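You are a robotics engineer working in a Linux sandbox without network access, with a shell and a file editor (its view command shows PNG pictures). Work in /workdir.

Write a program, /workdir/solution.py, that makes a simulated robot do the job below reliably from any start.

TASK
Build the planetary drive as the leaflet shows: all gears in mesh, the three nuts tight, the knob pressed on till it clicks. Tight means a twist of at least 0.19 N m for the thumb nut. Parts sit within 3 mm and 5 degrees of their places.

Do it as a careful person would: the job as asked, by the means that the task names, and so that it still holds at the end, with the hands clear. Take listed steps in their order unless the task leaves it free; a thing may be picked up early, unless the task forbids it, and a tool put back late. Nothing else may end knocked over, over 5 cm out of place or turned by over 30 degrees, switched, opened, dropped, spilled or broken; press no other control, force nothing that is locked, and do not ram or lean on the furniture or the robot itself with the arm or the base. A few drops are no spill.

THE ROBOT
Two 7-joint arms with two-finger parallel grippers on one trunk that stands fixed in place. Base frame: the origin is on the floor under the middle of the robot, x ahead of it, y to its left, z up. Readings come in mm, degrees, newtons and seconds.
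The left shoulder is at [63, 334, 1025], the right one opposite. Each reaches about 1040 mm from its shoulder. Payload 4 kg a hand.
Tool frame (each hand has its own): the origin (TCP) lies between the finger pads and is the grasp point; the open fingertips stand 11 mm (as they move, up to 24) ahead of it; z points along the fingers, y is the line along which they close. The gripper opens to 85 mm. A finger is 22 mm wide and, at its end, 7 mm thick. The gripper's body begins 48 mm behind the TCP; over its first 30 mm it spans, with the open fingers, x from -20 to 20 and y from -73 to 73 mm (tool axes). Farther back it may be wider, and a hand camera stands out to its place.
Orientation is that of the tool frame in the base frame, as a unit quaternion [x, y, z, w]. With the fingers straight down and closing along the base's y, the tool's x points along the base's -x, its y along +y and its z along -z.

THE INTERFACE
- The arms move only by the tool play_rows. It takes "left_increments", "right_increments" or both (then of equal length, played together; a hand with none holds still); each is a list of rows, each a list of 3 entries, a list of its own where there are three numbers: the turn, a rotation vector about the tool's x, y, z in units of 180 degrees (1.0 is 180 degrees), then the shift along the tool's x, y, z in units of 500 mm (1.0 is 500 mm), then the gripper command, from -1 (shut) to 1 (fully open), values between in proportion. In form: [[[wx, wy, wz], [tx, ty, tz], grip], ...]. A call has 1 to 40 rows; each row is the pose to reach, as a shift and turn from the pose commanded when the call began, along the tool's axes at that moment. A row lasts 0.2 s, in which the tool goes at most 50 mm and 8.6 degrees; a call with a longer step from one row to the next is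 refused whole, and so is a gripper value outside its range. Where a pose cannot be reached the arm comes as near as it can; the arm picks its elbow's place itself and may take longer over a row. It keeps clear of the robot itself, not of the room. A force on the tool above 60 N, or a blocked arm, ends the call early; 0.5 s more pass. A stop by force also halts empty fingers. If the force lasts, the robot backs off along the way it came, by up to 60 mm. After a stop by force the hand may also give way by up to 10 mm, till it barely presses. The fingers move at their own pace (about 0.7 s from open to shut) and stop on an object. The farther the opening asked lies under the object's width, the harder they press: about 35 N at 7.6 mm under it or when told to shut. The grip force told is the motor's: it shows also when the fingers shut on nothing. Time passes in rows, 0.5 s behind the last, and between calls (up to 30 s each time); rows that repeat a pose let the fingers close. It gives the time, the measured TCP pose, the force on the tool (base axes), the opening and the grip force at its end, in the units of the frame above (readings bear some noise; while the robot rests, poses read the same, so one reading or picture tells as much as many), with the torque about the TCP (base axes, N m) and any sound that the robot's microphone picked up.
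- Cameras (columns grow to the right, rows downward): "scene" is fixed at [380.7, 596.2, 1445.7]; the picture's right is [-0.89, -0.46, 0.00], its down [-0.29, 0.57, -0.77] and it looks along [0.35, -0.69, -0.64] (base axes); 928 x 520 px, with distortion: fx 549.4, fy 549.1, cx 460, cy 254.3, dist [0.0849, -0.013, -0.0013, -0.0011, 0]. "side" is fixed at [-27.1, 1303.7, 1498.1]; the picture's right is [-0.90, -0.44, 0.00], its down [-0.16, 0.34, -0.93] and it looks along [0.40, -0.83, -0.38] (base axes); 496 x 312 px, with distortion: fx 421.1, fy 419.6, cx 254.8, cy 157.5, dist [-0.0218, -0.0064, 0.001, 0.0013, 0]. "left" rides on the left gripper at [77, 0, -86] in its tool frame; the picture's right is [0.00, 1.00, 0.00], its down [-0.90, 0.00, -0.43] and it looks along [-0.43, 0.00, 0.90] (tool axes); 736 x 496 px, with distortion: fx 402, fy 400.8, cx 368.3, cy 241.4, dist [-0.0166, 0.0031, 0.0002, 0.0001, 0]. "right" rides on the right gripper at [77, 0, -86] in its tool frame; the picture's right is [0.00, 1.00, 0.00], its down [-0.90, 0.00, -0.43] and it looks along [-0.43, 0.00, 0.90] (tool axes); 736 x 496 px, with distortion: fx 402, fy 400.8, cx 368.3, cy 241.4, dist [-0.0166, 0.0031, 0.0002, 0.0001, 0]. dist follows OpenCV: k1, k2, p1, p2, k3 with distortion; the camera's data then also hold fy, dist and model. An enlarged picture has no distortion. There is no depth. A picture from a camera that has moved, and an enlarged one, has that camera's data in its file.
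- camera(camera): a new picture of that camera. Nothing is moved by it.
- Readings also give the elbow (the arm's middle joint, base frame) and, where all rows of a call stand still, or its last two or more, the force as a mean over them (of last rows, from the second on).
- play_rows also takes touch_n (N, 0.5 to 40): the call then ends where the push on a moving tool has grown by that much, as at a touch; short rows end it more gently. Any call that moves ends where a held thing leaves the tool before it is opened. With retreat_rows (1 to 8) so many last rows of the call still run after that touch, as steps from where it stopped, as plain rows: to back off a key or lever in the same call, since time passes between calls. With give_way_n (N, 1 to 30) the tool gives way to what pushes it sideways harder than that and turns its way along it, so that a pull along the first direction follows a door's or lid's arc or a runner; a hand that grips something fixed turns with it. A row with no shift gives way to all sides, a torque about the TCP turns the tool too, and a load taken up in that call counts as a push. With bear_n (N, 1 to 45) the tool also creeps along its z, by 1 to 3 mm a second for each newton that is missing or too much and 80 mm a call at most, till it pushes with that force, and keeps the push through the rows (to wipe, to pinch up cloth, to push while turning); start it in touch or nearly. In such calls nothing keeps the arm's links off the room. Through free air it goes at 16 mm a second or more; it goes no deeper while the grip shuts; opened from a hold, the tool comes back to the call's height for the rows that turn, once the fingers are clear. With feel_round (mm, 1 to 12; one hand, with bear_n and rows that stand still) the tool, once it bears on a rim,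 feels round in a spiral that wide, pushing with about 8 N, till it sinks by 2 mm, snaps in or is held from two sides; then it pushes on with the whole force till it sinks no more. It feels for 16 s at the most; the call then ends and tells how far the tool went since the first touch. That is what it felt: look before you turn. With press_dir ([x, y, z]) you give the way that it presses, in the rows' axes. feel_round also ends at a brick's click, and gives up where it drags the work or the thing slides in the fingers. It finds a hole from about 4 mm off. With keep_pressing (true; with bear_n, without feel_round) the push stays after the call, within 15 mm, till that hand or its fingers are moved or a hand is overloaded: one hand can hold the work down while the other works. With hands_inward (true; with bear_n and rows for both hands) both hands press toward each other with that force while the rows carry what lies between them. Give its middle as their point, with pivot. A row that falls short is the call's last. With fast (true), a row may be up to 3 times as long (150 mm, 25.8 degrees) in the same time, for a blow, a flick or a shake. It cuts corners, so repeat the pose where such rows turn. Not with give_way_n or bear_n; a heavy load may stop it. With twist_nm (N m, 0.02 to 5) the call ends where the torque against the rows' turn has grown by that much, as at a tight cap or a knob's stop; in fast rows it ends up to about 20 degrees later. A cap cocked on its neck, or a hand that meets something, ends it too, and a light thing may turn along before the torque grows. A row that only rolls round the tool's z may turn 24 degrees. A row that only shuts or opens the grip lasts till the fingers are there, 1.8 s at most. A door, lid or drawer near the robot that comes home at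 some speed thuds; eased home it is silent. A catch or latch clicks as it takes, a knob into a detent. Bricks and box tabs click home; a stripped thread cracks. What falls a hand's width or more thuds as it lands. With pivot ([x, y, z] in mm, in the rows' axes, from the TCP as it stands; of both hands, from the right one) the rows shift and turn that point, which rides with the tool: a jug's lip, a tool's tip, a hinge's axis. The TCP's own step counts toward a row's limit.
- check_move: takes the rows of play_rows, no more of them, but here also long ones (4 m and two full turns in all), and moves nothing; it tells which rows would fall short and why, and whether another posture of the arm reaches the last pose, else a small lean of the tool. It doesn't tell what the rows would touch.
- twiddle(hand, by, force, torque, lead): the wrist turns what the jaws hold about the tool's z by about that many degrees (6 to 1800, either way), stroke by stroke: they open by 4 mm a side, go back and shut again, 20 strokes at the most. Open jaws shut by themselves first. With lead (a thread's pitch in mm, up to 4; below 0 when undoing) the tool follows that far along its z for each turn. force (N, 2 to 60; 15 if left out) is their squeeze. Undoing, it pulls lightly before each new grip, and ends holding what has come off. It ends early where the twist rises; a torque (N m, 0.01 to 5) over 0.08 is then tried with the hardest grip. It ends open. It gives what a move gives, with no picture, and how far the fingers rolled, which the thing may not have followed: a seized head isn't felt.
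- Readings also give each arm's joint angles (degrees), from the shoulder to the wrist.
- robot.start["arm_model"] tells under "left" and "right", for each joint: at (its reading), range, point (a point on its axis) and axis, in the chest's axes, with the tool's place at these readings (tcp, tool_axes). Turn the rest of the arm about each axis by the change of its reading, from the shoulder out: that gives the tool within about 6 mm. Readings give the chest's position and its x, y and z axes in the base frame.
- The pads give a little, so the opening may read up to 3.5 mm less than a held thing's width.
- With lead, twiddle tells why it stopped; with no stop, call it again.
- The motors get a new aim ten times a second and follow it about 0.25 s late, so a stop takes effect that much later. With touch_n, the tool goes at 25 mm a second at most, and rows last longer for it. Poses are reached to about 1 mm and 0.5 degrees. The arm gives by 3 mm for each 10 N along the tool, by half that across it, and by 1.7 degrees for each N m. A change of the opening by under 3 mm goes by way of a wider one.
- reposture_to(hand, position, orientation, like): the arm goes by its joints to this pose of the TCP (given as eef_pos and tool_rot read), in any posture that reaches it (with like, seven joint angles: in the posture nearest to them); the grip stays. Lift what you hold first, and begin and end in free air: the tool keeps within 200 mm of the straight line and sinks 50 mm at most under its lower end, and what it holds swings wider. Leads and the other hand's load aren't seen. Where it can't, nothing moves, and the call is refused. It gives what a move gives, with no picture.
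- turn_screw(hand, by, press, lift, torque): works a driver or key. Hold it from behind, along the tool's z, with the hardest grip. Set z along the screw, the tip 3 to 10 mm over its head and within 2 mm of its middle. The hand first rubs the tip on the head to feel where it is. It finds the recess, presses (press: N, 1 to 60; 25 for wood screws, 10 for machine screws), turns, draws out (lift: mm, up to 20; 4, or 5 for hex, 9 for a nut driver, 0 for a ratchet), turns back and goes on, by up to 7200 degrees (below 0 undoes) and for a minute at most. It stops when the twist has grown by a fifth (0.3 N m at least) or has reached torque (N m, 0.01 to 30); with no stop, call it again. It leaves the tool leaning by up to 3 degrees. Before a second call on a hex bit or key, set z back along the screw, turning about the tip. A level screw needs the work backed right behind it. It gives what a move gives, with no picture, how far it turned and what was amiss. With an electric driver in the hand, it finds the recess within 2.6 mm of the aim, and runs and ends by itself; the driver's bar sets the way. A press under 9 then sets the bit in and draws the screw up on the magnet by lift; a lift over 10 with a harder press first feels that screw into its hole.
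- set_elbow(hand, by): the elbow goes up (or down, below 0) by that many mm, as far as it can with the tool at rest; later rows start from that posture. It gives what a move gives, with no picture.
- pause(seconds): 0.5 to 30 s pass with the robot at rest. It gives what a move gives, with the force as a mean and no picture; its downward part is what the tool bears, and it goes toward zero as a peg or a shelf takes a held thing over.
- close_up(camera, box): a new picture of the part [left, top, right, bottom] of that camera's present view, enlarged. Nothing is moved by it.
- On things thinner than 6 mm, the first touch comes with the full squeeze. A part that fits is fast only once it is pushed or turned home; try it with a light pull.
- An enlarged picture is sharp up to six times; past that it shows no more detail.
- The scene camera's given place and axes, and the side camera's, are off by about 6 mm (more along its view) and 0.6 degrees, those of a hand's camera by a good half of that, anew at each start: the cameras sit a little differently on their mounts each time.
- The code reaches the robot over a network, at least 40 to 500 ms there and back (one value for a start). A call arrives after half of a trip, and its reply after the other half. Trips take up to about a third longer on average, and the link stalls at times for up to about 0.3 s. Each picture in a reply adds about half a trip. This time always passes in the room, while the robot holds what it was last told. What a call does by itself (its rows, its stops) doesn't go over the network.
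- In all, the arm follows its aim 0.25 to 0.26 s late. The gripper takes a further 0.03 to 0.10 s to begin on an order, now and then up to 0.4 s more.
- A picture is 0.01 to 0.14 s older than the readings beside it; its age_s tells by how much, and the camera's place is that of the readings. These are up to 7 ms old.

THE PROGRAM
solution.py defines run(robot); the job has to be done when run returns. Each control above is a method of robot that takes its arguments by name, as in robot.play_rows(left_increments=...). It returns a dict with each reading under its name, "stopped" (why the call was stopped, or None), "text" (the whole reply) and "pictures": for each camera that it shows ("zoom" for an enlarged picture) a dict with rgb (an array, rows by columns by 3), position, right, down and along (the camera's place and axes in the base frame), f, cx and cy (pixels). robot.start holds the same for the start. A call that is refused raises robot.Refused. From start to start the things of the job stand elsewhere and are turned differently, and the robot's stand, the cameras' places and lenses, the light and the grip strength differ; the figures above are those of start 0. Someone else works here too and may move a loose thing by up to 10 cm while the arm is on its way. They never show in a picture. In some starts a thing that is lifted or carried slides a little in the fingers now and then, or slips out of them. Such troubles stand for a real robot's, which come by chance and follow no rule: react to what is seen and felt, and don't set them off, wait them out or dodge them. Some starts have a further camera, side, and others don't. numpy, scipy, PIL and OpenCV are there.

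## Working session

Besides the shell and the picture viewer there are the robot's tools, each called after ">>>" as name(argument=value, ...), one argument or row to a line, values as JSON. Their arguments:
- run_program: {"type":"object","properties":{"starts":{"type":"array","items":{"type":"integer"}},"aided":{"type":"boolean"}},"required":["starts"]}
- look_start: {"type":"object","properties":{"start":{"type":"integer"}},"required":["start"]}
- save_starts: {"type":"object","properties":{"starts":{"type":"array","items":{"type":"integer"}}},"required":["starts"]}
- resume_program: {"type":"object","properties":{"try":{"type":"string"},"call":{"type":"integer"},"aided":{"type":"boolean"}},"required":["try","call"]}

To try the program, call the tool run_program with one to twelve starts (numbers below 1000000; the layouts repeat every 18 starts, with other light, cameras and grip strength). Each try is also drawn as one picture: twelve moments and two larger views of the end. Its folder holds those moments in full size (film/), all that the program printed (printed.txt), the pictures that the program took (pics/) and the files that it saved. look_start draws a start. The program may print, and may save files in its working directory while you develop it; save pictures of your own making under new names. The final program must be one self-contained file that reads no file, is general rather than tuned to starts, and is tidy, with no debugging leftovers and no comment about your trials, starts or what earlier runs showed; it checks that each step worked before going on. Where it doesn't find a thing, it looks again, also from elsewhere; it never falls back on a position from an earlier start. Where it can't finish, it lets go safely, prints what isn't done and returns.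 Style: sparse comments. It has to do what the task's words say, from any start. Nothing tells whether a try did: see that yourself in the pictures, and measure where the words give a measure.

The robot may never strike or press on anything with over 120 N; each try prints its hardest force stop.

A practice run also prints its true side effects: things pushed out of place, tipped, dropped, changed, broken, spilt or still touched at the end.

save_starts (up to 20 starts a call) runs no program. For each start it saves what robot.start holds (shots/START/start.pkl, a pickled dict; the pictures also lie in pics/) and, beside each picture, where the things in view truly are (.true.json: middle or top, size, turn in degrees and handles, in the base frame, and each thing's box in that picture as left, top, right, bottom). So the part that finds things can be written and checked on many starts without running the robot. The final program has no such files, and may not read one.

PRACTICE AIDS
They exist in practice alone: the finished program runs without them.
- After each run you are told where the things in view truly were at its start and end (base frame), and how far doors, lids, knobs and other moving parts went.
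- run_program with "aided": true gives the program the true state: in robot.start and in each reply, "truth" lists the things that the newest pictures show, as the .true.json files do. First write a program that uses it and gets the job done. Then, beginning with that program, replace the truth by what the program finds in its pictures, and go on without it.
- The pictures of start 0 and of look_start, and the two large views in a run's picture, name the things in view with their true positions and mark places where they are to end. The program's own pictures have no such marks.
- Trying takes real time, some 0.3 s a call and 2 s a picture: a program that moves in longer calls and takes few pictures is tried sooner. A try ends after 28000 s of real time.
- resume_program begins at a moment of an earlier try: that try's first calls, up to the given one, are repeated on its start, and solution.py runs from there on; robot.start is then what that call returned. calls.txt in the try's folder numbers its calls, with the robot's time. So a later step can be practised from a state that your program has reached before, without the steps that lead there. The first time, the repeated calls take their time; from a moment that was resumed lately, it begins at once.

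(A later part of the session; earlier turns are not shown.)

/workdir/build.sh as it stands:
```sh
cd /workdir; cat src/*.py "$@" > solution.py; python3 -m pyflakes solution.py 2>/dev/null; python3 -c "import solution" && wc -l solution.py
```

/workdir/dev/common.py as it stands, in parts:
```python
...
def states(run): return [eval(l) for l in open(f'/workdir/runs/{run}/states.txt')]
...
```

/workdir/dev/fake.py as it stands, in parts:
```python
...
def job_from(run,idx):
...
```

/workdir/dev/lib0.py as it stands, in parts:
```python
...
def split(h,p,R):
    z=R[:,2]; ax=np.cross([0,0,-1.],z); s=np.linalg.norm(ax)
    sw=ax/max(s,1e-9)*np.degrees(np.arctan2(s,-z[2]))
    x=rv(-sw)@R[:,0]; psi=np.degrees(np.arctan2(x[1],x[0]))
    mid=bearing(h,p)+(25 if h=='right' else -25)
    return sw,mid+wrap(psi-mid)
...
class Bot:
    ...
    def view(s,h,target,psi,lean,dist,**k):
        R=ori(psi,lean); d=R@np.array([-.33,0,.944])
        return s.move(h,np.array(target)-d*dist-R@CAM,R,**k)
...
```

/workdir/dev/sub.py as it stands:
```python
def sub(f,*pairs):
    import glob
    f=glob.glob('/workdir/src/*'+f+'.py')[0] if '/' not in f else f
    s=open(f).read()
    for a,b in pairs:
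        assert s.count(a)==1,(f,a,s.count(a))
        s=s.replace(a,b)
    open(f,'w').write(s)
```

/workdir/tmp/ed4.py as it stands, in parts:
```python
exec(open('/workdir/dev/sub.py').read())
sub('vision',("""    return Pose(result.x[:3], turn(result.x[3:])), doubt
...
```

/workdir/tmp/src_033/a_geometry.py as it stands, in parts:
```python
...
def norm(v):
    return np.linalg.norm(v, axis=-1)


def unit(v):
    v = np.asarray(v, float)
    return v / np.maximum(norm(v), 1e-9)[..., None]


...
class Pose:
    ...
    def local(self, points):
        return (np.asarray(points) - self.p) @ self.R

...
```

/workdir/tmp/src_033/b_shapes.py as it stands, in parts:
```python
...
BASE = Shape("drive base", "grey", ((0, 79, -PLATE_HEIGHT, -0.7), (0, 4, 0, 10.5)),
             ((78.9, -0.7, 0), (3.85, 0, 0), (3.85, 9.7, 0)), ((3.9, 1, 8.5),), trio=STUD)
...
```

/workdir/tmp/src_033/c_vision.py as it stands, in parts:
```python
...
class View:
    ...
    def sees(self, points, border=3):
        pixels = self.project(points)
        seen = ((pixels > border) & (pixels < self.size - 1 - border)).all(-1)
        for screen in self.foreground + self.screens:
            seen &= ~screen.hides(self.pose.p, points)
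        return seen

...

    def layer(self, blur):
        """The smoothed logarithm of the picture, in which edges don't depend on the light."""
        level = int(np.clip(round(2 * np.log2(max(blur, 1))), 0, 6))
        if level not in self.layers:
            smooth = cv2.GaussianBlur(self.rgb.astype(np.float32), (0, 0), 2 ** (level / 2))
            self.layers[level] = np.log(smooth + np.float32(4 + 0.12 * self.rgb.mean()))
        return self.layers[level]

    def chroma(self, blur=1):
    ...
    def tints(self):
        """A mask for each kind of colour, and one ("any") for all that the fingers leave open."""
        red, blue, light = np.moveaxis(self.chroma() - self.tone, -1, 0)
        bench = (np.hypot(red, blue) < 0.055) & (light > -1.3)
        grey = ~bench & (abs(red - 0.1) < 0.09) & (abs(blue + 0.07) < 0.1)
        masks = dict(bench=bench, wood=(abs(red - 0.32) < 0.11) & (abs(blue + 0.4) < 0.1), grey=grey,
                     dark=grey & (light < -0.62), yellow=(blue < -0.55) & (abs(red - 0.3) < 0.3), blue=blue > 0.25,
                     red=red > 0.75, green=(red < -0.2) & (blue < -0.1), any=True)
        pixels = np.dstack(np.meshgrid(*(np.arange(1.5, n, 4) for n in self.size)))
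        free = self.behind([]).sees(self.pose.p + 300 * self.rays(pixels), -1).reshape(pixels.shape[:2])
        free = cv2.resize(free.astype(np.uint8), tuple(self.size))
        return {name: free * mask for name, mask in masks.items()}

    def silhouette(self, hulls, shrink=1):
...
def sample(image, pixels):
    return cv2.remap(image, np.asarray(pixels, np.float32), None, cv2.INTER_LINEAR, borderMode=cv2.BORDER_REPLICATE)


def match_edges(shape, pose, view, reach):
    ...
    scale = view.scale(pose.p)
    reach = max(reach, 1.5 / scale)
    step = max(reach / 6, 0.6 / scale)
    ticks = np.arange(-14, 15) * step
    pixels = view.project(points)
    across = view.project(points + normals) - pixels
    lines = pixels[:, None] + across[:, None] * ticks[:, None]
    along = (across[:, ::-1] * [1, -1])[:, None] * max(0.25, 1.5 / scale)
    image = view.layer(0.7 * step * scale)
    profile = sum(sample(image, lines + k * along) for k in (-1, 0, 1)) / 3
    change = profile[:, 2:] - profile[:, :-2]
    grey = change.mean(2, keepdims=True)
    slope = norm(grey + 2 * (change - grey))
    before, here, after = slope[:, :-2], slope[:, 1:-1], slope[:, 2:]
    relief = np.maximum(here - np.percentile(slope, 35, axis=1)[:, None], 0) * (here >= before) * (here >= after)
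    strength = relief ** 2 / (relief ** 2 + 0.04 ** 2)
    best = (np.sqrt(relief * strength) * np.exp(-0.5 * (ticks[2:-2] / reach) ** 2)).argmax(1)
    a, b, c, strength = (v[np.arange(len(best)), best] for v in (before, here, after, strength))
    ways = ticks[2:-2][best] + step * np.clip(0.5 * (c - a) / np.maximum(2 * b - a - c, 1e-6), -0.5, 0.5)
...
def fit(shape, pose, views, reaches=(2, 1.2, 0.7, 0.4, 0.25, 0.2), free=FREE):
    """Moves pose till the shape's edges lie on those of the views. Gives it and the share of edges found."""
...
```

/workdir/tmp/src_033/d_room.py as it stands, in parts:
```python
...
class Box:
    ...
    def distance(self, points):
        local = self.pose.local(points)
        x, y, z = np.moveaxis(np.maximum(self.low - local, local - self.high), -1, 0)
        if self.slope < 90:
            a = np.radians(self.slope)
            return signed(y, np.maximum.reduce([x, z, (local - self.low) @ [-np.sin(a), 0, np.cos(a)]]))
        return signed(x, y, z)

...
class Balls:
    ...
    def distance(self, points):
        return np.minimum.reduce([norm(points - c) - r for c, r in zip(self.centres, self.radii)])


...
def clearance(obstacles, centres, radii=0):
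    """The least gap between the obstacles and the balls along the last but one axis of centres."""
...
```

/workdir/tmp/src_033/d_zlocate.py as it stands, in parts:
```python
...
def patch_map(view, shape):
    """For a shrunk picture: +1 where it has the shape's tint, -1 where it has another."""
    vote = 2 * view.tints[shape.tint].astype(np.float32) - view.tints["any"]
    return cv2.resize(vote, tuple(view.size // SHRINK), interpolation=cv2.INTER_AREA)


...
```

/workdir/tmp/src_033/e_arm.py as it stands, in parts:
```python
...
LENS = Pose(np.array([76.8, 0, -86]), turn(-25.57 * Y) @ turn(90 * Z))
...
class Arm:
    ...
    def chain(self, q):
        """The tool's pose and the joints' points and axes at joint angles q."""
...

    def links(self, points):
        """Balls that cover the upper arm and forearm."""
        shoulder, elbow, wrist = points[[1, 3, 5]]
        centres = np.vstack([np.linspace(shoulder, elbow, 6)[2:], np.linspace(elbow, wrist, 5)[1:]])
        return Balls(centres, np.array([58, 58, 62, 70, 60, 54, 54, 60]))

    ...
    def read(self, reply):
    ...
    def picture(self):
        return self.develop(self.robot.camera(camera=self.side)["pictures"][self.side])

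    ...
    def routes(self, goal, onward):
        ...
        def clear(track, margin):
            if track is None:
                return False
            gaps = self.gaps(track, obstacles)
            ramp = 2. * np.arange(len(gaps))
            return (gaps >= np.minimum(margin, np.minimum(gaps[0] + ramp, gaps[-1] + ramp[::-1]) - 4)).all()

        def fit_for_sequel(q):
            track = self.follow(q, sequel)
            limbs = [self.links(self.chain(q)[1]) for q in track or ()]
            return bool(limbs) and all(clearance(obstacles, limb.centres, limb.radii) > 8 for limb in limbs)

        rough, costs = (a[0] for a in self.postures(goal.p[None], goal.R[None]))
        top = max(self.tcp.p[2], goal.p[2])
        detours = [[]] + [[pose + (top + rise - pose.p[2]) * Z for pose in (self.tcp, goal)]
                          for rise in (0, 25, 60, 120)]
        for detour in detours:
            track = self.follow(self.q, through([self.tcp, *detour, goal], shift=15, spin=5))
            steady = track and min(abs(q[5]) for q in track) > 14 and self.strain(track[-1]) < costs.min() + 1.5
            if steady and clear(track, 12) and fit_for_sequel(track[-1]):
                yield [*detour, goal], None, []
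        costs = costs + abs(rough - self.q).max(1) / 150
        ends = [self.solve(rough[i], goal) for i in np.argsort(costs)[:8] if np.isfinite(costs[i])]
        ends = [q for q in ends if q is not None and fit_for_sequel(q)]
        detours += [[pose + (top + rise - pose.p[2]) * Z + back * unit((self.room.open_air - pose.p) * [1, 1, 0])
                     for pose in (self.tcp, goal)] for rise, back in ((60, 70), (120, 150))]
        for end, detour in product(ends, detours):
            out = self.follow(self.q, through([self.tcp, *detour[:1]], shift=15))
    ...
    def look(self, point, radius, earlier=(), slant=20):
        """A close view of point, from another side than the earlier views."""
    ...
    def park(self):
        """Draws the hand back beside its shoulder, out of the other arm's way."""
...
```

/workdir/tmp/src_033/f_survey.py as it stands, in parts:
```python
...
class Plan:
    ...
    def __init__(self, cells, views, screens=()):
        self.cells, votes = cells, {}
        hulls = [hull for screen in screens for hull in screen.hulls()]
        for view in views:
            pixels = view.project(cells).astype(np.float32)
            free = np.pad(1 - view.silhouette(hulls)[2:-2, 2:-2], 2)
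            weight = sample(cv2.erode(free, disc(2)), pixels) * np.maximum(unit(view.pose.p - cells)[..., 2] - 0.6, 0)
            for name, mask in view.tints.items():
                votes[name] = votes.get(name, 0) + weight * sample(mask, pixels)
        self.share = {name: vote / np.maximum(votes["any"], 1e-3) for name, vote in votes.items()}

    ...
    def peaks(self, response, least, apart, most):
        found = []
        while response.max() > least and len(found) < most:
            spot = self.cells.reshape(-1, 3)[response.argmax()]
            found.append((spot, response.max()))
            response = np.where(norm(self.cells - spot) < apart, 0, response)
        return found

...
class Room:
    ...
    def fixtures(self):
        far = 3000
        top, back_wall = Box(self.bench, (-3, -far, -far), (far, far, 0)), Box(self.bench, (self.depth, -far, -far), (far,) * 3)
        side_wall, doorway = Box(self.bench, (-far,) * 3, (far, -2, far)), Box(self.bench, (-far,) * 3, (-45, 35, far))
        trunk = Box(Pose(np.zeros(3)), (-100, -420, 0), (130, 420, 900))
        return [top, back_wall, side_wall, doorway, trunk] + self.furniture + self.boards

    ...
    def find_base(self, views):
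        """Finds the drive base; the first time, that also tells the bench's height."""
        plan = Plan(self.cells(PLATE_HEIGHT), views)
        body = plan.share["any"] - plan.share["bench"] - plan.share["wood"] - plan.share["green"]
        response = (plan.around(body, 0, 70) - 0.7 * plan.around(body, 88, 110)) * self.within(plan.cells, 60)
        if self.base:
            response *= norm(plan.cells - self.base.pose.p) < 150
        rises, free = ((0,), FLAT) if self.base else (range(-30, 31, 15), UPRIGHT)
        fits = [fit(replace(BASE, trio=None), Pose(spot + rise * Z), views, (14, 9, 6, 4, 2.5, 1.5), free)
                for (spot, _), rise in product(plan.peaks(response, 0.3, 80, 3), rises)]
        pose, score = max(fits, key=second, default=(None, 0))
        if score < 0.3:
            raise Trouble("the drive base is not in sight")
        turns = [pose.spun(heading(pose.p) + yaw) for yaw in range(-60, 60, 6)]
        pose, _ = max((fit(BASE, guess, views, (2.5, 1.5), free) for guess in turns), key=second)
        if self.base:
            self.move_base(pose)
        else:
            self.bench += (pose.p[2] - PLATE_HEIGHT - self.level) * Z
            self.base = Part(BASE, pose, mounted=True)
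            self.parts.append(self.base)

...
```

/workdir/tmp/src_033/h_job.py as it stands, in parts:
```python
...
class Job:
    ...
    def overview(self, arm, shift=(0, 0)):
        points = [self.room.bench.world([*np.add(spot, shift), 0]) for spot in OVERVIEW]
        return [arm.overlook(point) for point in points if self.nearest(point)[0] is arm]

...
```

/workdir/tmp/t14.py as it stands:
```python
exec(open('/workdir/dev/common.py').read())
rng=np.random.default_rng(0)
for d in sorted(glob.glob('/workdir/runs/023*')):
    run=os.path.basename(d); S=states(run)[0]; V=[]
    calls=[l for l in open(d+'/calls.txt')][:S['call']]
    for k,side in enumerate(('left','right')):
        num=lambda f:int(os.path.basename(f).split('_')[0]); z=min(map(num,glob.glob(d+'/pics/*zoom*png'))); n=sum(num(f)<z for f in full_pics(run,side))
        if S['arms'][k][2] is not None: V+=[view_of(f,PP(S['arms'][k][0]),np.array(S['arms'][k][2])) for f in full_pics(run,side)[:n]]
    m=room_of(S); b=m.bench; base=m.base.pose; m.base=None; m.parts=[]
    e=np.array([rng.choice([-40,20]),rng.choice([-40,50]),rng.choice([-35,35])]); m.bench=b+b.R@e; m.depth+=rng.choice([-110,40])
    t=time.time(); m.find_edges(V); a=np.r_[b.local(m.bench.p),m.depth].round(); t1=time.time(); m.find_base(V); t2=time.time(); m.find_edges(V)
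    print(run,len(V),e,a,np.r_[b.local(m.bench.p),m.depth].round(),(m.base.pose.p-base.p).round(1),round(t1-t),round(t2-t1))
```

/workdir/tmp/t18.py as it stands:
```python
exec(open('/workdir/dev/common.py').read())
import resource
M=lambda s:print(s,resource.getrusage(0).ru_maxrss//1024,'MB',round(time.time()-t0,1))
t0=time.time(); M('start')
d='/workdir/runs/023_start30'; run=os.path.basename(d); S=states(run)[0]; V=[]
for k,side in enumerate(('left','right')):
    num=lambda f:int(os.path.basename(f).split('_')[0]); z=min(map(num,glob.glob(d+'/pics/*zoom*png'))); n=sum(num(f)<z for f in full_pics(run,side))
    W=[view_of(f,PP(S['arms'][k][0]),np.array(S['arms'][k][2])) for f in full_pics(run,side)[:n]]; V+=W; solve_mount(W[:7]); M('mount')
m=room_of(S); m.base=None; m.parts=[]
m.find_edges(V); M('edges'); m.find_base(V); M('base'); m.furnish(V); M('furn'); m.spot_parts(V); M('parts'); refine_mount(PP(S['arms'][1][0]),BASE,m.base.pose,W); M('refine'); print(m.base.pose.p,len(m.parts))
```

```bash
cd /workdir && cat src/g_grasp.py; cat src/a_geometry.py
```

```text
# ---------------------------------------------------------------- handling a part

HOVER, PLAY, SPIN_STEP, EDGE_MARGIN = 60, 3.5, 15, 120
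FAIR = 0.38   # the share of its edges by which a part is recognised


@dataclass
class Grasp:
    tool: Pose      # in the part's frame
    width: float
    opening: float
    cost: float


def stack(poses):
    return np.array([pose.p for pose in poses]), np.array([pose.R for pose in poses])


def spins(pose, period=0):
    return [pose.turned(turn(a * Z), pose.p) for a in np.arange(0, 359.9, period or SPIN_STEP)]


def helix(start, about, angle, pace=ROW_TURN):
    """The rows that turn a nut clockwise by angle, down a thread of 1 mm pitch."""
    angles = np.linspace(0, angle, int(abs(angle) / pace) + 2)[1:]
    return [start.turned(turn(-a * Z), about) + -a / 360 * Z for a in angles]


def side_grips(shape, band, lean, standing):
    """Places (out, up) for the fingertips' middle that put a band between pads leant by lean, and their costs."""
    half, bottom, top = band
    out, up = np.array(list(product(np.arange(-9, 10.), np.arange(bottom - 6, top + 6.)))).T
    sin, cos = np.sin(np.radians(lean)), np.cos(np.radians(lean))
    along = np.linspace(bottom, top, 20) - up[:, None]
    x, z = along * sin - out[:, None] * cos, -along * cos - out[:, None] * sin
    held = np.clip(np.minimum(11 - abs(x), 0.7 - z) / 3.7, 0, 1).mean(1)
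    good = held * (top - bottom) > 2.5
    if half < shape.radius - 5 and shape is not RING:
        good &= (up - 11 * abs(sin) >= bottom + 2) & (cos > 0)
    good &= up - 11 * abs(sin) >= 0.7 + 2 * cos if standing else out * np.sign(sin) + 11 * abs(cos) < shape.radius - 1
    cost = 5 * (1 - held) ** 2 + (x.mean(1) / 16) ** 2 + (z.mean(1) / 60) ** 2
    return out[good], up[good], cost[good]


def grip_families(part, standing):
    """Yields (tool axes, fingertip places, their costs, width, family) in the part's frame.

    With these grips the part can be set down standing, or else lying."""
    shape, up = part.shape, part.pose.R[2]
    for band in shape.bands[:1] if standing else shape.bands:
        if shape is RING:
            bearings = np.arange(0, 360, 2 * shape.period) + 90
        elif shape.teeth and band[0] > 20:
            bearings = np.arange(0, 360, shape.period / 2) + 90
        else:
            bearings = np.arange(0, 360, 15) + heading(up)
        for lean in range(-48, 73, 8) if standing else np.outer((-1, 1), range(40, 141, 10)).flat:
            out, rise, cost = side_grips(shape, band, lean, standing)
            for (bearing, R), rim in product(zip(bearings, stance(bearings, lean)), (-67.6, 67.6) if shape is RING else (0,)):
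                if len(cost) and R[:, 2] @ up < -0.35:
                    tips = out[:, None] * toward(bearing) + rise[:, None] * Z + rim * R[:, 1]
                    yield R, tips, cost, 2 * band[0], (lean, rim)
    if not standing and abs(up[2]) < 0.5 and shape.height < 25:
        for lean, side in product(range(-60, 61, 10), (-1, 1)):
            z = turn(lean * Z) @ unit(-up * [1, 1, 0])
            deep, off = np.array(list(product((2.5, 4, 5), (-6, -3, 0, 3, 6)))).T
            R = np.array([np.cross(side * Z, z), side * Z, z]).T
            tips = shape.height / 2 * Z + deep[:, None] * z + off[:, None] * R[:, 0]
            yield R, tips, 2 + 2 / deep + (off / 12) ** 2, shape.height, ("ends", lean)


class Hand(Arm):
    def grasps(self, part, standing=True):
        """The best few grasps of each family that touch nothing else."""
        obstacles, options = self.obstacles(part), []
        near = [o for o in obstacles if o.distance(part.middle) < part.shape.radius + 40]
        for (R, tips, cost, width, family), play in product(grip_families(part, standing), (5, 2)):
            sides = np.outer((-1, 1), (width / 2, width / 2 + play + 7)).ravel()
            edges = np.array([*product((-11, -4, 4, 11), sides, [0]), *product((-11, 11), sides, [-8])])
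            gap = clearance(near, part.pose.world(tips[:, None] + edges @ R.T))
            total = np.where(gap < 1, np.inf, cost + 1.5 * np.exp(1.2 - gap)) + (5 - play) / 3
            best = total.argmin()
            if np.isfinite(total[best]):
                tool = Pose(tips[best] - fingertip(width) * R[:, 2], R)
                options.append((family, Grasp(tool, width, width + 2 * play, total[best])))
        for opening in {grasp.opening for _, grasp in options}:
            batch = [grasp for _, grasp in options if grasp.opening == opening]
            p, R = stack([part.pose @ grasp.tool for grasp in batch])
            costs = self.effort(p, R, opening, obstacles, 0.8) + self.effort(p + HOVER * Z, R, opening, obstacles, 1)
            for grasp, cost in zip(batch, costs):
                grasp.cost += cost / 2
        families = {}
        for family, grasp in sorted(options, key=lambda option: option[1].cost):
            if np.isfinite(grasp.cost):
                families.setdefault(family, []).append(grasp)
        return [grasp for family in families.values() for grasp in family[:3]]

    def choose(self, part, onward, standing):
        """The grasps that allow what is to follow. Of a reversible part, the better end counts as its top."""
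        options = []
        for pose in [part.pose] + [part.pose @ Pose(part.shape.height * Z, turn(180 * X))] * part.shape.reversible:
            part.pose = pose
            grasps = self.grasps(part, standing)
            for grasp in grasps:
                grasp.cost += onward(self, grasp)
            options.append(((pose, grasps), min([grasp.cost for grasp in grasps], default=np.inf)))
        (part.pose, grasps), _ = min(options, key=second)
        return [grasp for grasp in grasps if np.isfinite(grasp.cost)]

    def costs_to_put(self, part, tool, width, places, sweep=0):
        """What it costs to bring a part held by tool to each of the places, and to turn it clockwise there by sweep."""
        p, R = stack([place @ tool for place in places])
        cost = self.effort(p, R, width + 2 * PLAY, self.obstacles(part), 0.8) + self.postures(p + 50 * Z, R)[1].min(1)
        return np.max([np.roll(cost / 2, n) for n in range(1 + sweep // SPIN_STEP)], 0)

    def glance(self, part):
        """Views of a part from where the hand is."""
        return self.room.screened([self.close_up(part.middle, max(part.shape.radius, part.shape.height / 2) + 11)], part)

    def feel(self, depth, force, pace=2.):
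        """Goes down by depth, or up, till the force grows. True if it went all the way."""
        path = line(self.aim, self.aim + -depth * Z, shift=pace)
        return self.play(path + path[-1:], touch_n=force)

    def lift(self, height):
        """Goes straight up, but leaves a load behind that proves to be fast."""
        part, top = self.load, self.aim + height * Z
        fast = part and not any(self.feel(-10, 5) for _ in range(2)) and self.holds()
        if fast:
            part.doubt = 1
            self.release()
        clear = self.aim + np.clip(top.p[2] - self.aim.p[2], 0, 20) * Z
        self.play(line(self.aim, clear, shift=7) + line(clear, top, shift=18) + [top])
        if fast:
            raise Trouble(f"the {part.shape.name} doesn't come away")

    def way_inland(self, height):
        """A way up by height that takes the load back from the bench's edge, as far as there is room."""
        bench, top = self.room.bench, self.aim + height * Z
        lacking = EDGE_MARGIN - bench.local(self.load.middle)[0]
        for rise, share, slope in product((0, height / 2), (1, 0.6), (0, -0.4, 0.4, -1, 1)) if lacking > 10 else ():
            shift = bench.R @ [1, slope, 0] * lacking * share
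            poses = [self.aim + rise * Z, self.aim + (rise * Z + shift), top + shift]
            track = self.follow(self.q, through(poses, shift=6))
            if track and self.gaps(track[2:], self.obstacles()).min() > 6:
                return poses
        return [top]

    def reach_for(self, part, grasps, sweep=0):
        """Brings the open fingers round a part, by the cheapest of the grasps to which there is a way."""
        for grasp in sorted((grasp for grasp in grasps if np.isfinite(grasp.cost)), key=lambda grasp: grasp.cost)[:10]:
            goal = part.pose @ grasp.tool
            if self.opening != grasp.opening:
                self.grip(grasp.opening)
            if self.go(goal + HOVER * Z, [goal] + helix(goal, part.pose.p, sweep)):
                break
        else:
            raise Trouble(f"the {self.side} arm finds no way to the {part.shape.name}")
        pose, score = fit(part.shape, part.pose, self.glance(part), (1.2, 0.8, 0.5), SHIFT)
        if score < 0.3 or norm(pose.p - part.pose.p) > 2:
            part.doubt = 2
            raise Trouble(f"the {part.shape.name} is no longer where it was")
        clear = max(part.top + 3 - goal.world([[x, 0, fingertip(grasp.opening)] for x in (-11, 11)])[:, 2].min(), 5)
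        self.move(goal + clear * Z, shift=15)
        if not self.play(line(goal + clear * Z, goal, shift=3) + [goal], touch_n=5) and norm(self.tcp.p - goal.p) > 2.5:
            part.doubt = 2
            raise Trouble(f"the fingers met something on their way to the {part.shape.name}")
        return grasp

    def pick(self, part, grasps):
        grasp = self.reach_for(part, grasps)
        hold = self.tcp.inv() @ part.pose
        self.grip(grasp.width + 1, grasp.width - 3, 0, 0)
        if abs(self.width - grasp.width) > 3.5:
            self.grip(max(grasp.opening, self.width + 2 * PLAY))
            part.doubt = 2
            raise Trouble(f"the fingers missed the {part.shape.name}")
        self.load, self.hold = part, hold + (grasp.tool.inv().p - hold.p) * Y
        self.load_width = self.width
        self.lift(22)
        self.move(*self.way_inland(HOVER - 22), shift=18)
        self.gauge_load()

    def jiggle(self, middle, radius):
        """Rubs the load lightly round the tool pose middle, rocking it about its axis."""
        most = np.degrees(1.6 / self.load.shape.radius)
        path = [middle.turned(turn(most * np.sin(t / 3) * Z), self.load.pose.p) + radius * t / 28 * toward(50. * t)
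                for t in range(29)]
        self.play(path + [middle] * 2, bear_n=3, press_dir=(-self.aim.R[2]).tolist())

    def twist(self, axis):
        """The torque (N m) against a clockwise turn about an upright axis, as a mean of some readings."""
        readings = []
        for _ in range(4):
            self.read(self.robot.pause(seconds=0.5))
            readings.append(self.moment[2] + np.cross(self.tcp.p - axis, self.force)[2] / 1000)
        return np.mean(readings)

    def stroke(self, nut, seat, sweep, twist, exact=False):
        """Grips a nut, turns it toward its seat, lets go and turns back. True if it resisted with that twist.

        The twist peaks briefly at each facet of the rim, so an exact stroke is slow."""
        start, wide, axis = self.aim, self.opening, nut.pose.p
        self.grip(wide - 7, 0, 0, 0)
        if exact:
            twist = max(twist - self.twist(axis), 0.06)
        path = helix(start, axis, sweep, 1.2 if exact else ROW_TURN)
        self.play(path + path[-1:], twist_nm=twist)
        resisted = "torque" in str(self.reply["stopped"])
        turned = norm(rotvec(self.aim.R @ start.R.T))
        sink = -np.clip(axis[2] - seat.p[2], 0, turned / 360) * Z
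        start, nut.pose, self.opening = start + sink, nut.pose + sink, wide
        if not self.play([self.aim] * 3 + helix(start, axis, turned)[-2::-1] + [start] * 2):
            raise Trouble("the hand was stopped at the thumb nut")
        return resisted

    def holds(self):
        return self.width > self.load_width / 2

    def gauge_load(self):
        """Sees how the part sits in the fingers now."""
        part, shape = self.load, self.load.shape
        if not self.holds():
            raise Trouble(f"the {shape.name} has slipped out of the fingers")
        views = self.glance(part)
        guess = self.tcp @ self.hold
        pose, score = fit(shape, guess, views, free=(0, 1, 2))
        tilted, better = fit(shape, pose, views, (1.2, 0.7, 0.4, 0.25, 0.2))
        if better > score + 0.015 * angle_between(tilted.axis, pose.axis) - 0.02:
            pose, score = tilted, better
        if score < 0.55:
            slid = [guess.turned(turn(a * self.tcp.R[:, 1]), self.tcp.at(18)) + self.tcp.R @ (x, 0, z)
                    for a, x, z in product((-20, -10, 0, 10, 20), (-6, -3, 0, 3, 6), (-3, 0, 3, 6, 9))]
            fits = sorted((fit(shape, start, views, (2, 1.2, 0.7)) for start in slid), key=second)
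            other, better = max((shaken(shape, start, views) for start, _ in fits[-3:]), key=second)
            if better > score + 0.08:
                pose, score = other, better
        if score < 0.3:
            raise Trouble(f"the {shape.name} can't be made out in the fingers")
        part.pose, self.hold = pose, self.tcp.inv() @ pose

    def carry(self, places, rise, extra=0, sweep=0):
        """Takes the load to above the best of the places, and gives that place."""
        tool = self.hold.inv()
        cost = self.costs_to_put(self.load, tool, self.width, places, sweep) + extra
        cost += norm(rotvec(stack(places)[1] @ self.load.pose.R.T)) / 200
        for i in np.argsort(cost)[:10]:
            goal = places[i] @ tool
            if np.isfinite(cost[i]) and self.go(goal + rise * Z, [goal] + helix(goal, places[i].p, sweep)):
                return places[i]
        raise Trouble(f"the {self.load.shape.name} can't be brought to its place as it is held")

    def release(self):
        self.load = None
        self.grip(self.width - 3, self.width + 1, self.width + 2 * PLAY)

    def withdraw(self):
        """Lifts the hand clear of all that is near."""
        height = PLATE_HEIGHT + 125 if self.room.base.distance(self.tcp.p) < 90 else 100
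        rise = self.room.level + height - self.tcp.p[2]
        if rise > 10:
            self.lift(rise)


"""Builds the planetary drive: bushes, planets, sun, ring, cover, thumb nuts, knob."""
from copy import copy
from dataclasses import dataclass, field, replace
from functools import cached_property
from itertools import combinations, product
from operator import itemgetter

import cv2
import numpy as np
from scipy.ndimage import binary_fill_holes
from scipy.optimize import least_squares
from scipy.spatial.transform import Rotation

# Lengths are in mm, angles in degrees, forces in N.
X, Y, Z = np.eye(3)
second = itemgetter(1)


class Trouble(Exception):
    """A step did not go as planned."""


def norm(v):
    return np.linalg.norm(v, axis=-1)


def unit(v):
    v = np.asarray(v, float)
    return v / np.maximum(norm(v), 1e-9)[..., None]


def turn(rotvec):
    return Rotation.from_rotvec(np.asarray(rotvec, float), degrees=True).as_matrix()


def rotvec(R):
    return Rotation.from_matrix(R).as_rotvec(degrees=True)


def wrap(angle, period=360):
    return (angle + period / 2) % period - period / 2


def heading(v):
    return np.degrees(np.arctan2(v[..., 1], v[..., 0]))


def toward(angle):
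    a = np.radians(angle)
    return np.stack([np.cos(a), np.sin(a), np.zeros_like(a)], -1)


def angle_between(a, b):
    return np.degrees(np.arctan2(norm(np.cross(a, b)), np.sum(a * b, -1)))


def swing(a, b):
    """The shortest turn from direction a to direction b."""
    axis = np.cross(a, b)
    if norm(axis) < 1e-9:
        axis = np.cross(a, X if abs(a[0]) < 0.9 else Y)
    return turn(unit(axis) * angle_between(a, b))


@dataclass(frozen=True, eq=False)
class Pose:
    p: np.ndarray
    R: np.ndarray = field(default_factory=lambda: np.eye(3))

    def __matmul__(self, other):
        return Pose(self.p + self.R @ other.p, self.R @ other.R)

    def __add__(self, shift):
        return Pose(self.p + shift, self.R)

    def inv(self):
        return Pose(-self.R.T @ self.p, self.R.T)

    def world(self, points):
        return np.asarray(points) @ self.R.T + self.p

    def local(self, points):
        return (np.asarray(points) - self.p) @ self.R

    def turned(self, R, about):
        return Pose(about + R @ (self.p - about), R @ self.R)

    def spun(self, angle):
        return Pose(self.p, self.R @ turn(angle * Z))

    def levelled(self, height=0):
        return self.turned(swing(self.axis, Z), self.at(height))

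    def at(self, height):
        return self.p + height * self.axis

    @property
    def axis(self):
        return self.R[:, 2]

    @property
    def tilt(self):
        return angle_between(self.axis, Z)

    @property
    def yaw(self):
        return heading(self.levelled().R[:, 0])
```

```bash
cd /workdir && cat > tmp/e1.py <<'EOF'
exec(open('/workdir/dev/sub.py').read())
sub('vision',
('''        """The smoothed logarithm of the picture, in which edges don't depend on the light."""
        level = int(np.clip(round(2 * np.log2(max(blur, 1))), 0, 6))
        if level not in self.layers:
            smooth = cv2.GaussianBlur(self.rgb.astype(np.float32), (0, 0), 2 ** (level / 2))
            self.layers[level] = np.log(smooth + np.float32(4 + 0.12 * self.rgb.mean()))
        return self.layers[level]
''','''        """Samples the smoothed logarithm of the picture, in which edges don't depend on the light."""
        level = int(np.clip(round(2 * np.log2(max(blur, 1))), 0, 6))
        if level not in self.layers:
            smooth = cv2.GaussianBlur(self.rgb.astype(np.float32), (0, 0), 2 ** (level / 2))
            self.layers[level] = (np.log(smooth + np.float32(4 + 0.12 * self.rgb.mean())) * 10000).astype(np.uint16)
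        return sample(self.layers[level], pixels) / np.float32(10000)
'''),
('def layer(self, blur):','def logs(self, pixels, blur):'),
('''    image = view.layer(0.7 * step * scale)
    profile = sum(sample(image, lines + k * along) for k in (-1, 0, 1)) / 3
''','''    profile = sum(view.logs(lines + k * along, 0.7 * step * scale) for k in (-1, 0, 1)) / 3
'''))
sub('survey',
('''        fits = [fit(replace(BASE, trio=None), Pose(spot + rise * Z), views, (14, 9, 6, 4, 2.5, 1.5), free)
                for (spot, _), rise in product(plan.peaks(response, 0.3, 80, 3), rises)]
''','''
        def nearest(spot):
            return sorted((view for view in views if view.sees(spot, 30)), key=lambda view: norm(view.pose.p - spot))[:8]

        fits = [fit(replace(BASE, trio=None), Pose(spot + rise * Z), nearest(spot), (14, 9, 6, 4, 2.5, 1.5), free)
                for (spot, _), rise in product(plan.peaks(response, 0.3, 80, 3), rises) if nearest(spot)]
'''),
('fit(BASE, guess, views, (2.5, 1.5), free) for guess in turns','fit(BASE, guess, nearest(pose.p), (2.5, 1.5), free) for guess in turns'))
EOF
grep -n "\.layer(" -r src dev | head; python3 tmp/t18.py | tail -4; python3 tmp/e1.py && sh build.sh && python3 tmp/t18.py
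```

```text
src/c_vision.py:114:    image = view.layer(0.7 * step * scale)
furn 601 MB 10.5
parts 601 MB 12.1
refine 601 MB 12.3
[710.01 -53.52 798.57] 16
2003 solution.py
start 99 MB 0.0
mount 201 MB 0.9
mount 213 MB 1.8
edges 281 MB 3.7
base 339 MB 6.6
furn 357 MB 7.1
parts 359 MB 8.8
refine 360 MB 8.9
[710.14 -53.57 798.63] 16
```

```bash
cd /workdir && cat > tmp/e2.py <<'EOF'
exec(open('/workdir/dev/sub.py').read())
sub('vision',
('''        return {name: free * mask for name, mask in masks.items()}
''','''        return {name: np.packbits(free * mask, 1) for name, mask in masks.items()}

    def tint(self, name):
        return np.unpackbits(self.tints[name], 1, self.size[0])
'''),
('"""A mask for each kind of colour,','"""A packed mask for each kind of colour,'))
sub('/workdir/src/d_zlocate.py',('view.tints[shape.tint].astype(np.float32) - view.tints["any"]','view.tint(shape.tint).astype(np.float32) - view.tint("any")'))
sub('survey',('''            for name, mask in view.tints.items():
                votes[name] = votes.get(name, 0) + weight * sample(mask, pixels)''','''            for name in view.tints:
                votes[name] = votes.get(name, 0) + weight * sample(view.tint(name), pixels)'''))
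EOF
python3 tmp/e2.py && grep -n "tints" src/*.py | cut -c1-120 && sh build.sh && python3 tmp/t18.py && python3 tmp/t14.py
```

```text
src/c_vision.py:73:    def tints(self):
src/c_vision.py:87:        return np.unpackbits(self.tints[name], 1, self.size[0])
src/f_survey.py:64:            for name in view.tints:
2006 solution.py
start 99 MB 0.0
mount 198 MB 0.9
mount 211 MB 1.7
edges 224 MB 3.4
base 277 MB 6.1
furn 293 MB 6.6
parts 295 MB 8.3
refine 295 MB 8.5
[710.14 -53.57 798.63] 16
023_start18 21 [20 50 35] [  9.  15.  35. 496.] [ -2.  -2.  -0. 526.] [ 0.1  0.3 -0.4] 2 3
023_start19 21 [-40 -40 -35] [-18. -13. -35. 558.] [ -1.  -1.  -0. 524.] [ 0.  0. -0.] 2 3
023_start20 20 [-40  50  35] [  8.  15.  35. 498.] [ -0.   1.  -0. 524.] [-0.1 -0.  -0.2] 2 3
023_start22 15 [20 50 35] [  8.  13.  35. 502.] [  2.  -0.  -0. 524.] [ 0. -0. -0.] 1 2
023_start23 20 [20 50 35] [  4.  14.  35. 504.] [  1.  -1.  -0. 524.] [ 0.1 -0.  -0.3] 2 3
023_start24 20 [-40  50  35] [  8.  12.  35. 502.] [ -0.  -0.  -0. 526.] [-0.  -0.  -0.3] 2 3
023_start25 20 [-40  50  35] [ 11.  13.  35. 500.] [ -3.   0.  -0. 524.] [ 0.2 -0.  -0. ] 2 3
023_start26 19 [20 50 35] [  4.  12.  35. 506.] [ -0.   0.   0. 524.] [-0.  -0.   0.1] 1 3
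023_start27 20 [-40  50 -35] [-17. -16. -35. 558.] [  0.  -0.   0. 524.] [-0.  -0.1  0.2] 2 3
023_start28 15 [-40 -40 -35] [-17. -15. -35. 560.] [  0.  -0.  -0. 524.] [ 0.1 -0.  -0.1] 1 3
023_start29 19 [-40 -40 -35] [-19. -14. -35. 558.] [  0.  -0.   0. 524.] [-0.1 -0.1  0. ] 1 3
023_start30 22 [-40  50  35] [ 10.  12.  35. 496.] [ -0.  -1.   0. 524.] [ 0.1 -0.   0.1] 2 3
```

```bash
cd /workdir && grep -h "elbow" runs/033_*/trace.txt | awk '{print}' | wc -l; grep -B3 -A6 -i "blocked" runs/033_start241/trace.txt | cut -c1-220; python3 - <<'EOF'
import glob,re,numpy as np
D=[]
for f in glob.glob('/workdir/runs/03[13]_*/trace.txt'):
    for l in open(f):
        if 'elbow' in l:
            m=re.findall(r'\[(.*?)\]',l); n=int(l.split()[4]); 
            e,q,p=[np.array(x.split(),float) for x in m]; D.append((n,np.linalg.norm(e),*q,*p))
D=np.array(D)
for a,b in((1,3),(4,6),(7,9),(10,12),(13,15),(16,19),(20,24),(25,60)):
    s=D[(D[:,0]>=a)&(D[:,0]<=b)]
    if len(s): print(a,b,len(s),np.percentile(s[:,1],[50,90,99,100]).round())
np.set_printoptions(suppress=True,linewidth=200)
print(D[np.argsort(-D[:,1])[:14]].round())
EOF
```

```text
40
54 c20 calib left 6 [-0.03  2.16 -2.28] [-0.08  0.12  5.01]
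78 c32    elbow right 24 [ -2.  12. -32.] [ 83.  71.  88.  98. -75.  36.   5.] [ 83.  67.  82.  97. -68.  30.   1.]
90 c38   * play_rows None stopped in row 16 (right hand): the arm was blocked (upper arm on something outside); the commanded pose is no 
90 c38 !! move the right arm was stopped: stopped in row 16 (right hand): the arm was blocked (upper arm on something outside); the commanded pose is now the measured one
90 c38 recover
123 c51 calib left 6 [ 0.18  1.44 -3.2 ] [-0.08  0.12  5.03]
170 c72 calib right 6 [ 0.31 -0.33  4.83] [-0.08  0.11  4.96]
180 c80 spot [('gear', 736, 137, 2.5), ('over', 787, -378, 2.9), ('gear', 982, 227, 2.5), ('gear', 560, 159, 2.5), ('gear', 696, 309, 2.5), ('gear', 600, -87, 2.6), ('bush', 626, -361, 2.5), ('bush', 560, 41, 2.7), ('bus
194 c84   inspect right [ 0.16  0.28 -0.92] 0.09 0.78 0.78
201 c89    elbow right 6 [ -2. -30.  18.] [ 22.  51.  35.  82. -72.  71. 121.] [ 26.  54.  45.  82. -77.  78. 122.]
1 3 9 [19. 35. 48. 49.]
4 6 17 [24. 49. 68. 68.]
7 9 11 [16. 27. 35. 36.]
10 12 4 [13. 14. 14. 14.]
13 15 4 [17. 20. 21. 21.]
16 19 18 [ 22.  65. 112. 121.]
20 24 10 [51. 73. 73. 73.]
[[  16.  121.  -10.   61.  -15.   42.  -26.   73.   87.    8.   64.   47.   44.  -79.   90.  101.]
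 [  21.   73.   84.   67.   83.  104.  -74.   28.    7.   81.   58.   71.  103.  -54.   17.   -8.]
 [  21.   73.  -74.   26.   -4.  106.  -44.   58.  119.  -51.   27.   27.  107.  -55.   68.  128.]
 [   5.   68.   12.   57.    0.   59.  -42.   44.   74.   23.   58.   26.   60.  -66.   54.   83.]
 [  19.   66.    4.   64.  -55.  113.  130.   63. -121.   -0.   72.  -67.  113.  131.   72. -112.]
 [   5.   65.   15.   58.   -1.   59.  -40.   44.   73.   25.   59.   24.   59.  -64.   53.   82.]
 [  17.   64.  -81.   57. -114.  106.   51.  101.   24.  -76.   65. -122.  106.   55.  110.   17.]
 [  16.   60.    3.   38.  -30.  113.   73.   31.  -94.   -7.   43.  -46.  112.   80.   42.  -97.]
 [  18.   58.  -82.   56. -114.  106.   51.  100.   -4.  -77.   63. -120.  106.   54.  108.  -12.]
 [  21.   53.   80.   68.   78.  102.  -74.   24.    5.   78.   61.   69.  101.  -59.   16.   -5.]
 [  21.   53.   82.   65.   80.  104.  -72.   25.    6.   79.   58.   70.  103.  -56.   17.   -6.]
 [  21.   52.   85.   66.   80.  102.  -70.   26.    4.   83.   59.   70.  102.  -56.   17.   -6.]
 [  21.   51.   82.   65.   79.  104.  -71.   25.    5.   79.   58.   70.  103.  -55.   16.   -7.]
 [   3.   49.   46.   44.   47.  101.  -59.   46.   73.   38.   41.   33.  100.  -48.   39.   64.]]
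```

```bash
cd /workdir && cat > solution.py <<'EOF'
def run(robot):
    s=robot.start
    for k in ('right_joint angles','right_elbow','right_eef_pos','right_tool_rot','stopped'): print(k,s.get(k))
    robot.camera(camera='scene')
EOF
ls runs/033_start241/pics | head -30 | tr '\n' ' '; sed -n 30,40p runs/033_start241/calls.txt
```

```text
000_left.json 000_left.png 000_right.json 000_right.png 000_scene.json 000_scene.png 000_side.json 000_side.png 001_scene.json 001_scene.png 007_left.json 007_left.png 010_left.json 010_left.png 015_left.json 015_left.png 018_left.json 018_left.png 020_left.json 020_left.png 026_left.json 026_left.png 028_left.json 028_left.png 031_left.json 031_left.png 033_left.json 033_left.png 037_right.json 037_right.png 30 72.2 s play_rows
31 72.3 s camera
32 78.2 s play_rows
33 78.3 s camera
34 82.3 s play_rows
35 82.4 s camera
36 85.8 s play_rows
37 85.9 s camera
38 90.4 s play_rows
39 94.5 s reposture_to
40 103.6 s play_rows
```

>>> resume_program(
  try="033_start241",
  call=38,
)

```text
start 241: the program ran to its end; ended at 91 s after 1 calls; force stops 0; side effects: flush door leaf is still touched; picture: runs/034_start241/film.png
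truly, at the start (base frame, mm): drive base middle [730.0, -57.0, 783.0], turned -95.0 degrees; brass bush middle [560.0, 43.0, 748.0], turned 165.0 degrees; planet gear middle [984.0, 227.0, 747.0], turned 37.0 degrees; brass bush middle [554.0, -205.0, 748.0], turned -104.0 degrees; planet gear middle [695.0, 310.0, 755.0], turned 176.0 degrees; brass bush middle [627.0, -361.0, 756.0], turned -19.0 degrees; planet gear middle [559.0, 162.0, 747.0], turned -28.0 degrees; sun gear middle [599.0, -85.0, 762.0], turned -59.0 degrees; ring gear middle [735.0, 138.0, 755.0], turned -90.0 degrees; gear cover middle [788.0, -378.0, 756.0], turned -86.0 degrees; thumb nut middle [537.0, -113.0, 747.0], turned -167.0 degrees; thumb nut middle [585.0, -464.0, 747.0], turned -8.0 degrees; thumb nut middle [568.0, -287.0, 747.0], turned 114.0 degrees; hand knob middle [602.0, 241.0, 758.0], turned -97.0 degrees; ring gear board middle [707.0, 185.0, 744.0], turned -90.0 degrees; sun gear board middle [707.0, -305.0, 744.0], turned -90.0 degrees
truly, at the end (base frame, mm): drive base middle [730.0, -57.0, 783.0], turned -95.0 degrees; brass bush middle [560.0, 43.0, 748.0], turned 165.0 degrees; planet gear middle [984.0, 227.0, 747.0], turned 37.0 degrees; brass bush middle [554.0, -205.0, 748.0], turned -104.0 degrees; planet gear middle [695.0, 310.0, 755.0], turned 176.0 degrees; brass bush middle [627.0, -361.0, 756.0], turned -19.0 degrees; planet gear middle [559.0, 162.0, 747.0], turned -28.0 degrees; sun gear middle [599.0, -85.0, 762.0], turned -59.0 degrees; ring gear middle [735.0, 138.0, 755.0], turned -90.0 degrees; gear cover middle [788.0, -378.0, 756.0], turned -86.0 degrees; thumb nut middle [537.0, -113.0, 747.0], turned -167.0 degrees; thumb nut middle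 [585.0, -464.0, 747.0], turned -8.0 degrees; thumb nut middle [568.0, -287.0, 747.0], turned 114.0 degrees; hand knob middle [602.0, 241.0, 758.0], turned -97.0 degrees; sun gear board middle [707.0, -305.0, 744.0], turned -90.0 degrees; leaflet middle [945.0, -53.0, 873.0], turned -89.0 degrees
right_joint angles [-23.3, 38.0, -41.9, 97.1, -14.9, 10.4, 51.6]
right_elbow [291.0, -439.3, 1358.1]
right_eef_pos [701.8, -155.6, 986.2]
right_tool_rot [0.853, 0.313, 0.395, -0.135]
stopped stopped in row 16 (right hand): the arm was blocked (upper arm on something outside); the commanded pose is now the measured one
```

View /workdir/runs/034_start241/film.png

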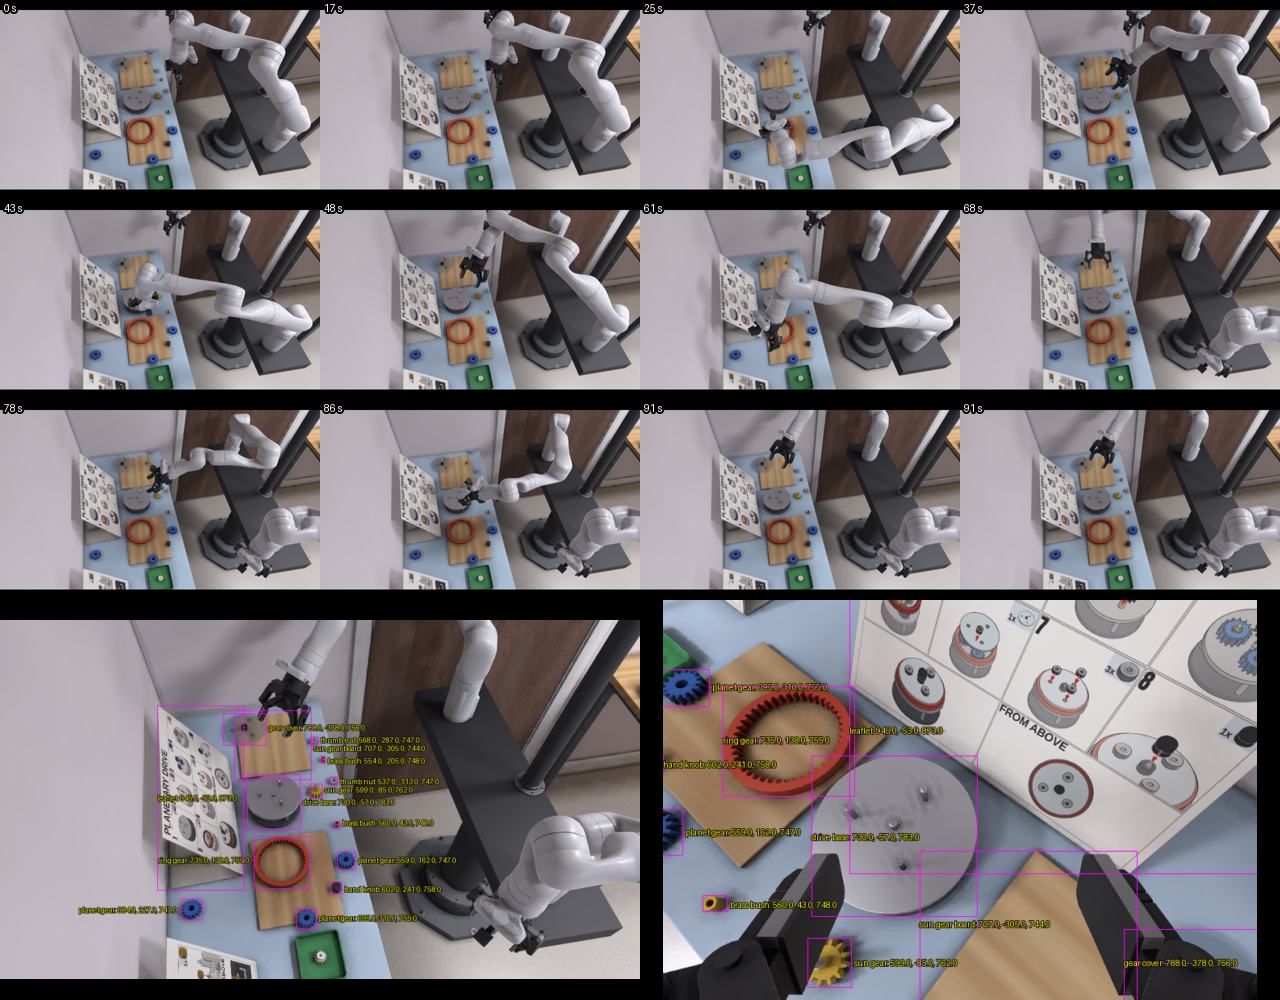

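```bash
cd /workdir && sh build.sh && cat dev/fake.py && cat > tmp/t20.py <<'EOF'
exec(open('/workdir/dev/fake.py').read())
j=job_from('033_start241',-1); a=j.arms[1]
q=np.array([-23.3, 38.0, -41.9, 97.1, -14.9, 10.4, 51.6])
pts=a.chain(q)[1]; L=a.links(pts)
print(pts[3], j.room.bench.local(L.centres).round(), [ (o.distance(L.centres)-L.radii).min().round() for o in j.room.fixtures[:5]])
EOF
python3 tmp/t20.py
```

```text
2006 solution.py
exec(open('/workdir/dev/common.py').read())
class Fake:
    class Refused(Exception): pass
    def __init__(s,n): s.start=pickle.load(open(f'/workdir/shots/{n%18}/start.pkl','rb'))
def job_from(run,idx):
    d=glob.glob(f'/workdir/runs/{run}')[0]; S=[eval(l) for l in open(d+'/states.txt')]; S=S[idx] if idx<0 else [s for s in S if s['call']==idx][0]
    r=Fake(int(d.split('start')[1])); r.start['arm_model']=S['model']; j=Job(r)
    g=lambda a:Pose(np.array(a[0]),turn(a[1])); m=j.room
    box=lambda B:[Box(g(a),np.array(l),np.array(h),s) for a,l,h,s in B]
    m.bench,m.depth,m.furniture,m.boards=g(S['bench']),S['depth'],box(S['furn']),box(S['boards']); m.parts=[Part(SHAPES[n],g(a),d,k) for n,a,d,k in S['parts']]; m.base=m.parts[0]
    j.hands=[j.arms[i] for i in S['hands']]; j.hand=None if S['hand'] is None else j.arms[S['hand']]
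    j.seated={STEPS[s]:m.parts[p] for s,p in S['seated']}; j.done=STEPS[:S['done']]
    for a in j.arms: a.park()
    return j
def _play(s,path,openings=None,**k):
    tr=s.follow(s.q,through([s.tcp]+list(path),shift=15,spin=5))
    if tr is None: s.reply=dict(stopped='fake unreachable'); return False
    s.q=tr[-1]; s.aim=s.tcp=path[-1]
    if openings: s.opening=s.width=openings[-1]
    return True
def _rep(s,q): s.q=q; s.aim=s.tcp=s.chain(q)[0]
Arm.play=_play; Arm.reposture=_rep
[ 291.96 -437.51 1359.12] [[-366.  103.  418.]
 [-320.   83.  485.]
 [-273.   62.  552.]
 [-226.   42.  618.]
 [-169.   75.  576.]
 [-112.  109.  533.]
 [ -55.  142.  490.]
 [   1.  176.  448.]] [np.float64(388.0), np.float64(463.0), np.float64(-26.0), np.float64(-63.0), np.float64(201.0)]
```

```bash
cd /workdir && cat > tmp/e3.py <<'EOF'
exec(open('/workdir/dev/sub.py').read())
sub('arm',
('''    def links(self, points):
        """Balls that cover the upper arm and forearm."""
        shoulder, elbow, wrist = points[[1, 3, 5]]
''','''    def links(self, points, drift=0):
        """Balls that cover the upper arm and forearm, with the elbow swung aside by drift."""
        shoulder, elbow, wrist = points[[1, 3, 5]]
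        elbow = elbow + drift * unit(np.cross(wrist - shoulder, elbow - shoulder))
'''),
('''        def fit_for_sequel(q):
''','''        def safe_from_drift(track):
            """In rows the robot places the elbow itself, the farther from the forecast the longer they go on."""
            limbs = [self.links(self.chain(q)[1], side * min(7 * i, 130)) for i, q in enumerate(track) for side in (-1, 1)]
            gaps = clearance(self.room.fixtures, np.array([limb.centres for limb in limbs]), limbs[0].radii - 15)
            return gaps.min() > min(gaps[0] - 10, 0)

        def fit_for_sequel(q):
'''),
('''            if steady and clear(track, 12) and fit_for_sequel(track[-1]):''','''            if steady and clear(track, 12) and safe_from_drift(track) and fit_for_sequel(track[-1]):'''))
EOF
python3 tmp/e3.py && sh build.sh && cat > tmp/t21.py <<'EOF'
exec(open('/workdir/dev/fake.py').read())
import collections
C=collections.Counter()
_r=Arm.reposture
def rep(s,q): C['rep']+=1; _r(s,q)
Arm.reposture=rep
Arm.picture=lambda s:type('V',(),dict(pose=s.tcp@LENS,foreground=[]))()
Arm.close_up=lambda s,*a:s.picture()
for d in sorted(glob.glob('/workdir/runs/033*')):
    if not os.path.exists(d+'/states.txt'): continue
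    S=[eval(l) for l in open(d+'/states.txt')]
    j=job_from(os.path.basename(d),S[0]['call']); C.clear(); t=time.time()
    for a in j.hands:
        a.other.park(); j.hand=a
        try:
            j.overview(a)
            for p in j.room.parts:
                if j.nearest(p.middle)[0] is a:
                    V=[]
                    for _ in range(2): V.append(a.look(p.middle,40,V)); C['n']+=1
        except Trouble as e: print(e)
    print(os.path.basename(d),dict(C),round(time.time()-t,1))
EOF
python3 tmp/t21.py; cp solution.py tmp/new.py; cat tmp/src_033/*.py > solution.py; python3 tmp/t21.py; cp tmp/new.py solution.py
```

```text
2013 solution.py
033_start200 {'n': 36, 'rep': 1} 6.9
033_start211 {'n': 32, 'rep': 2} 6.2
033_start225 {'n': 38} 7.0
033_start233 {'n': 28, 'rep': 2} 5.3
033_start236 {'n': 38} 7.0
the left arm finds no way to a viewpoint
033_start238 {'n': 12} 16.9
033_start240 {'n': 32, 'rep': 1} 6.2
033_start241 {'n': 32, 'rep': 1} 6.1
033_start200 {'n': 36, 'rep': 1} 6.7
033_start211 {'n': 32, 'rep': 2} 6.0
033_start225 {'n': 38} 6.8
033_start233 {'n': 28, 'rep': 2} 5.3
033_start236 {'n': 38} 7.0
the left arm finds no way to a viewpoint
033_start238 {'n': 12} 17.4
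033_start240 {'n': 32, 'rep': 1} 5.9
033_start241 {'n': 32, 'rep': 1} 5.9
```

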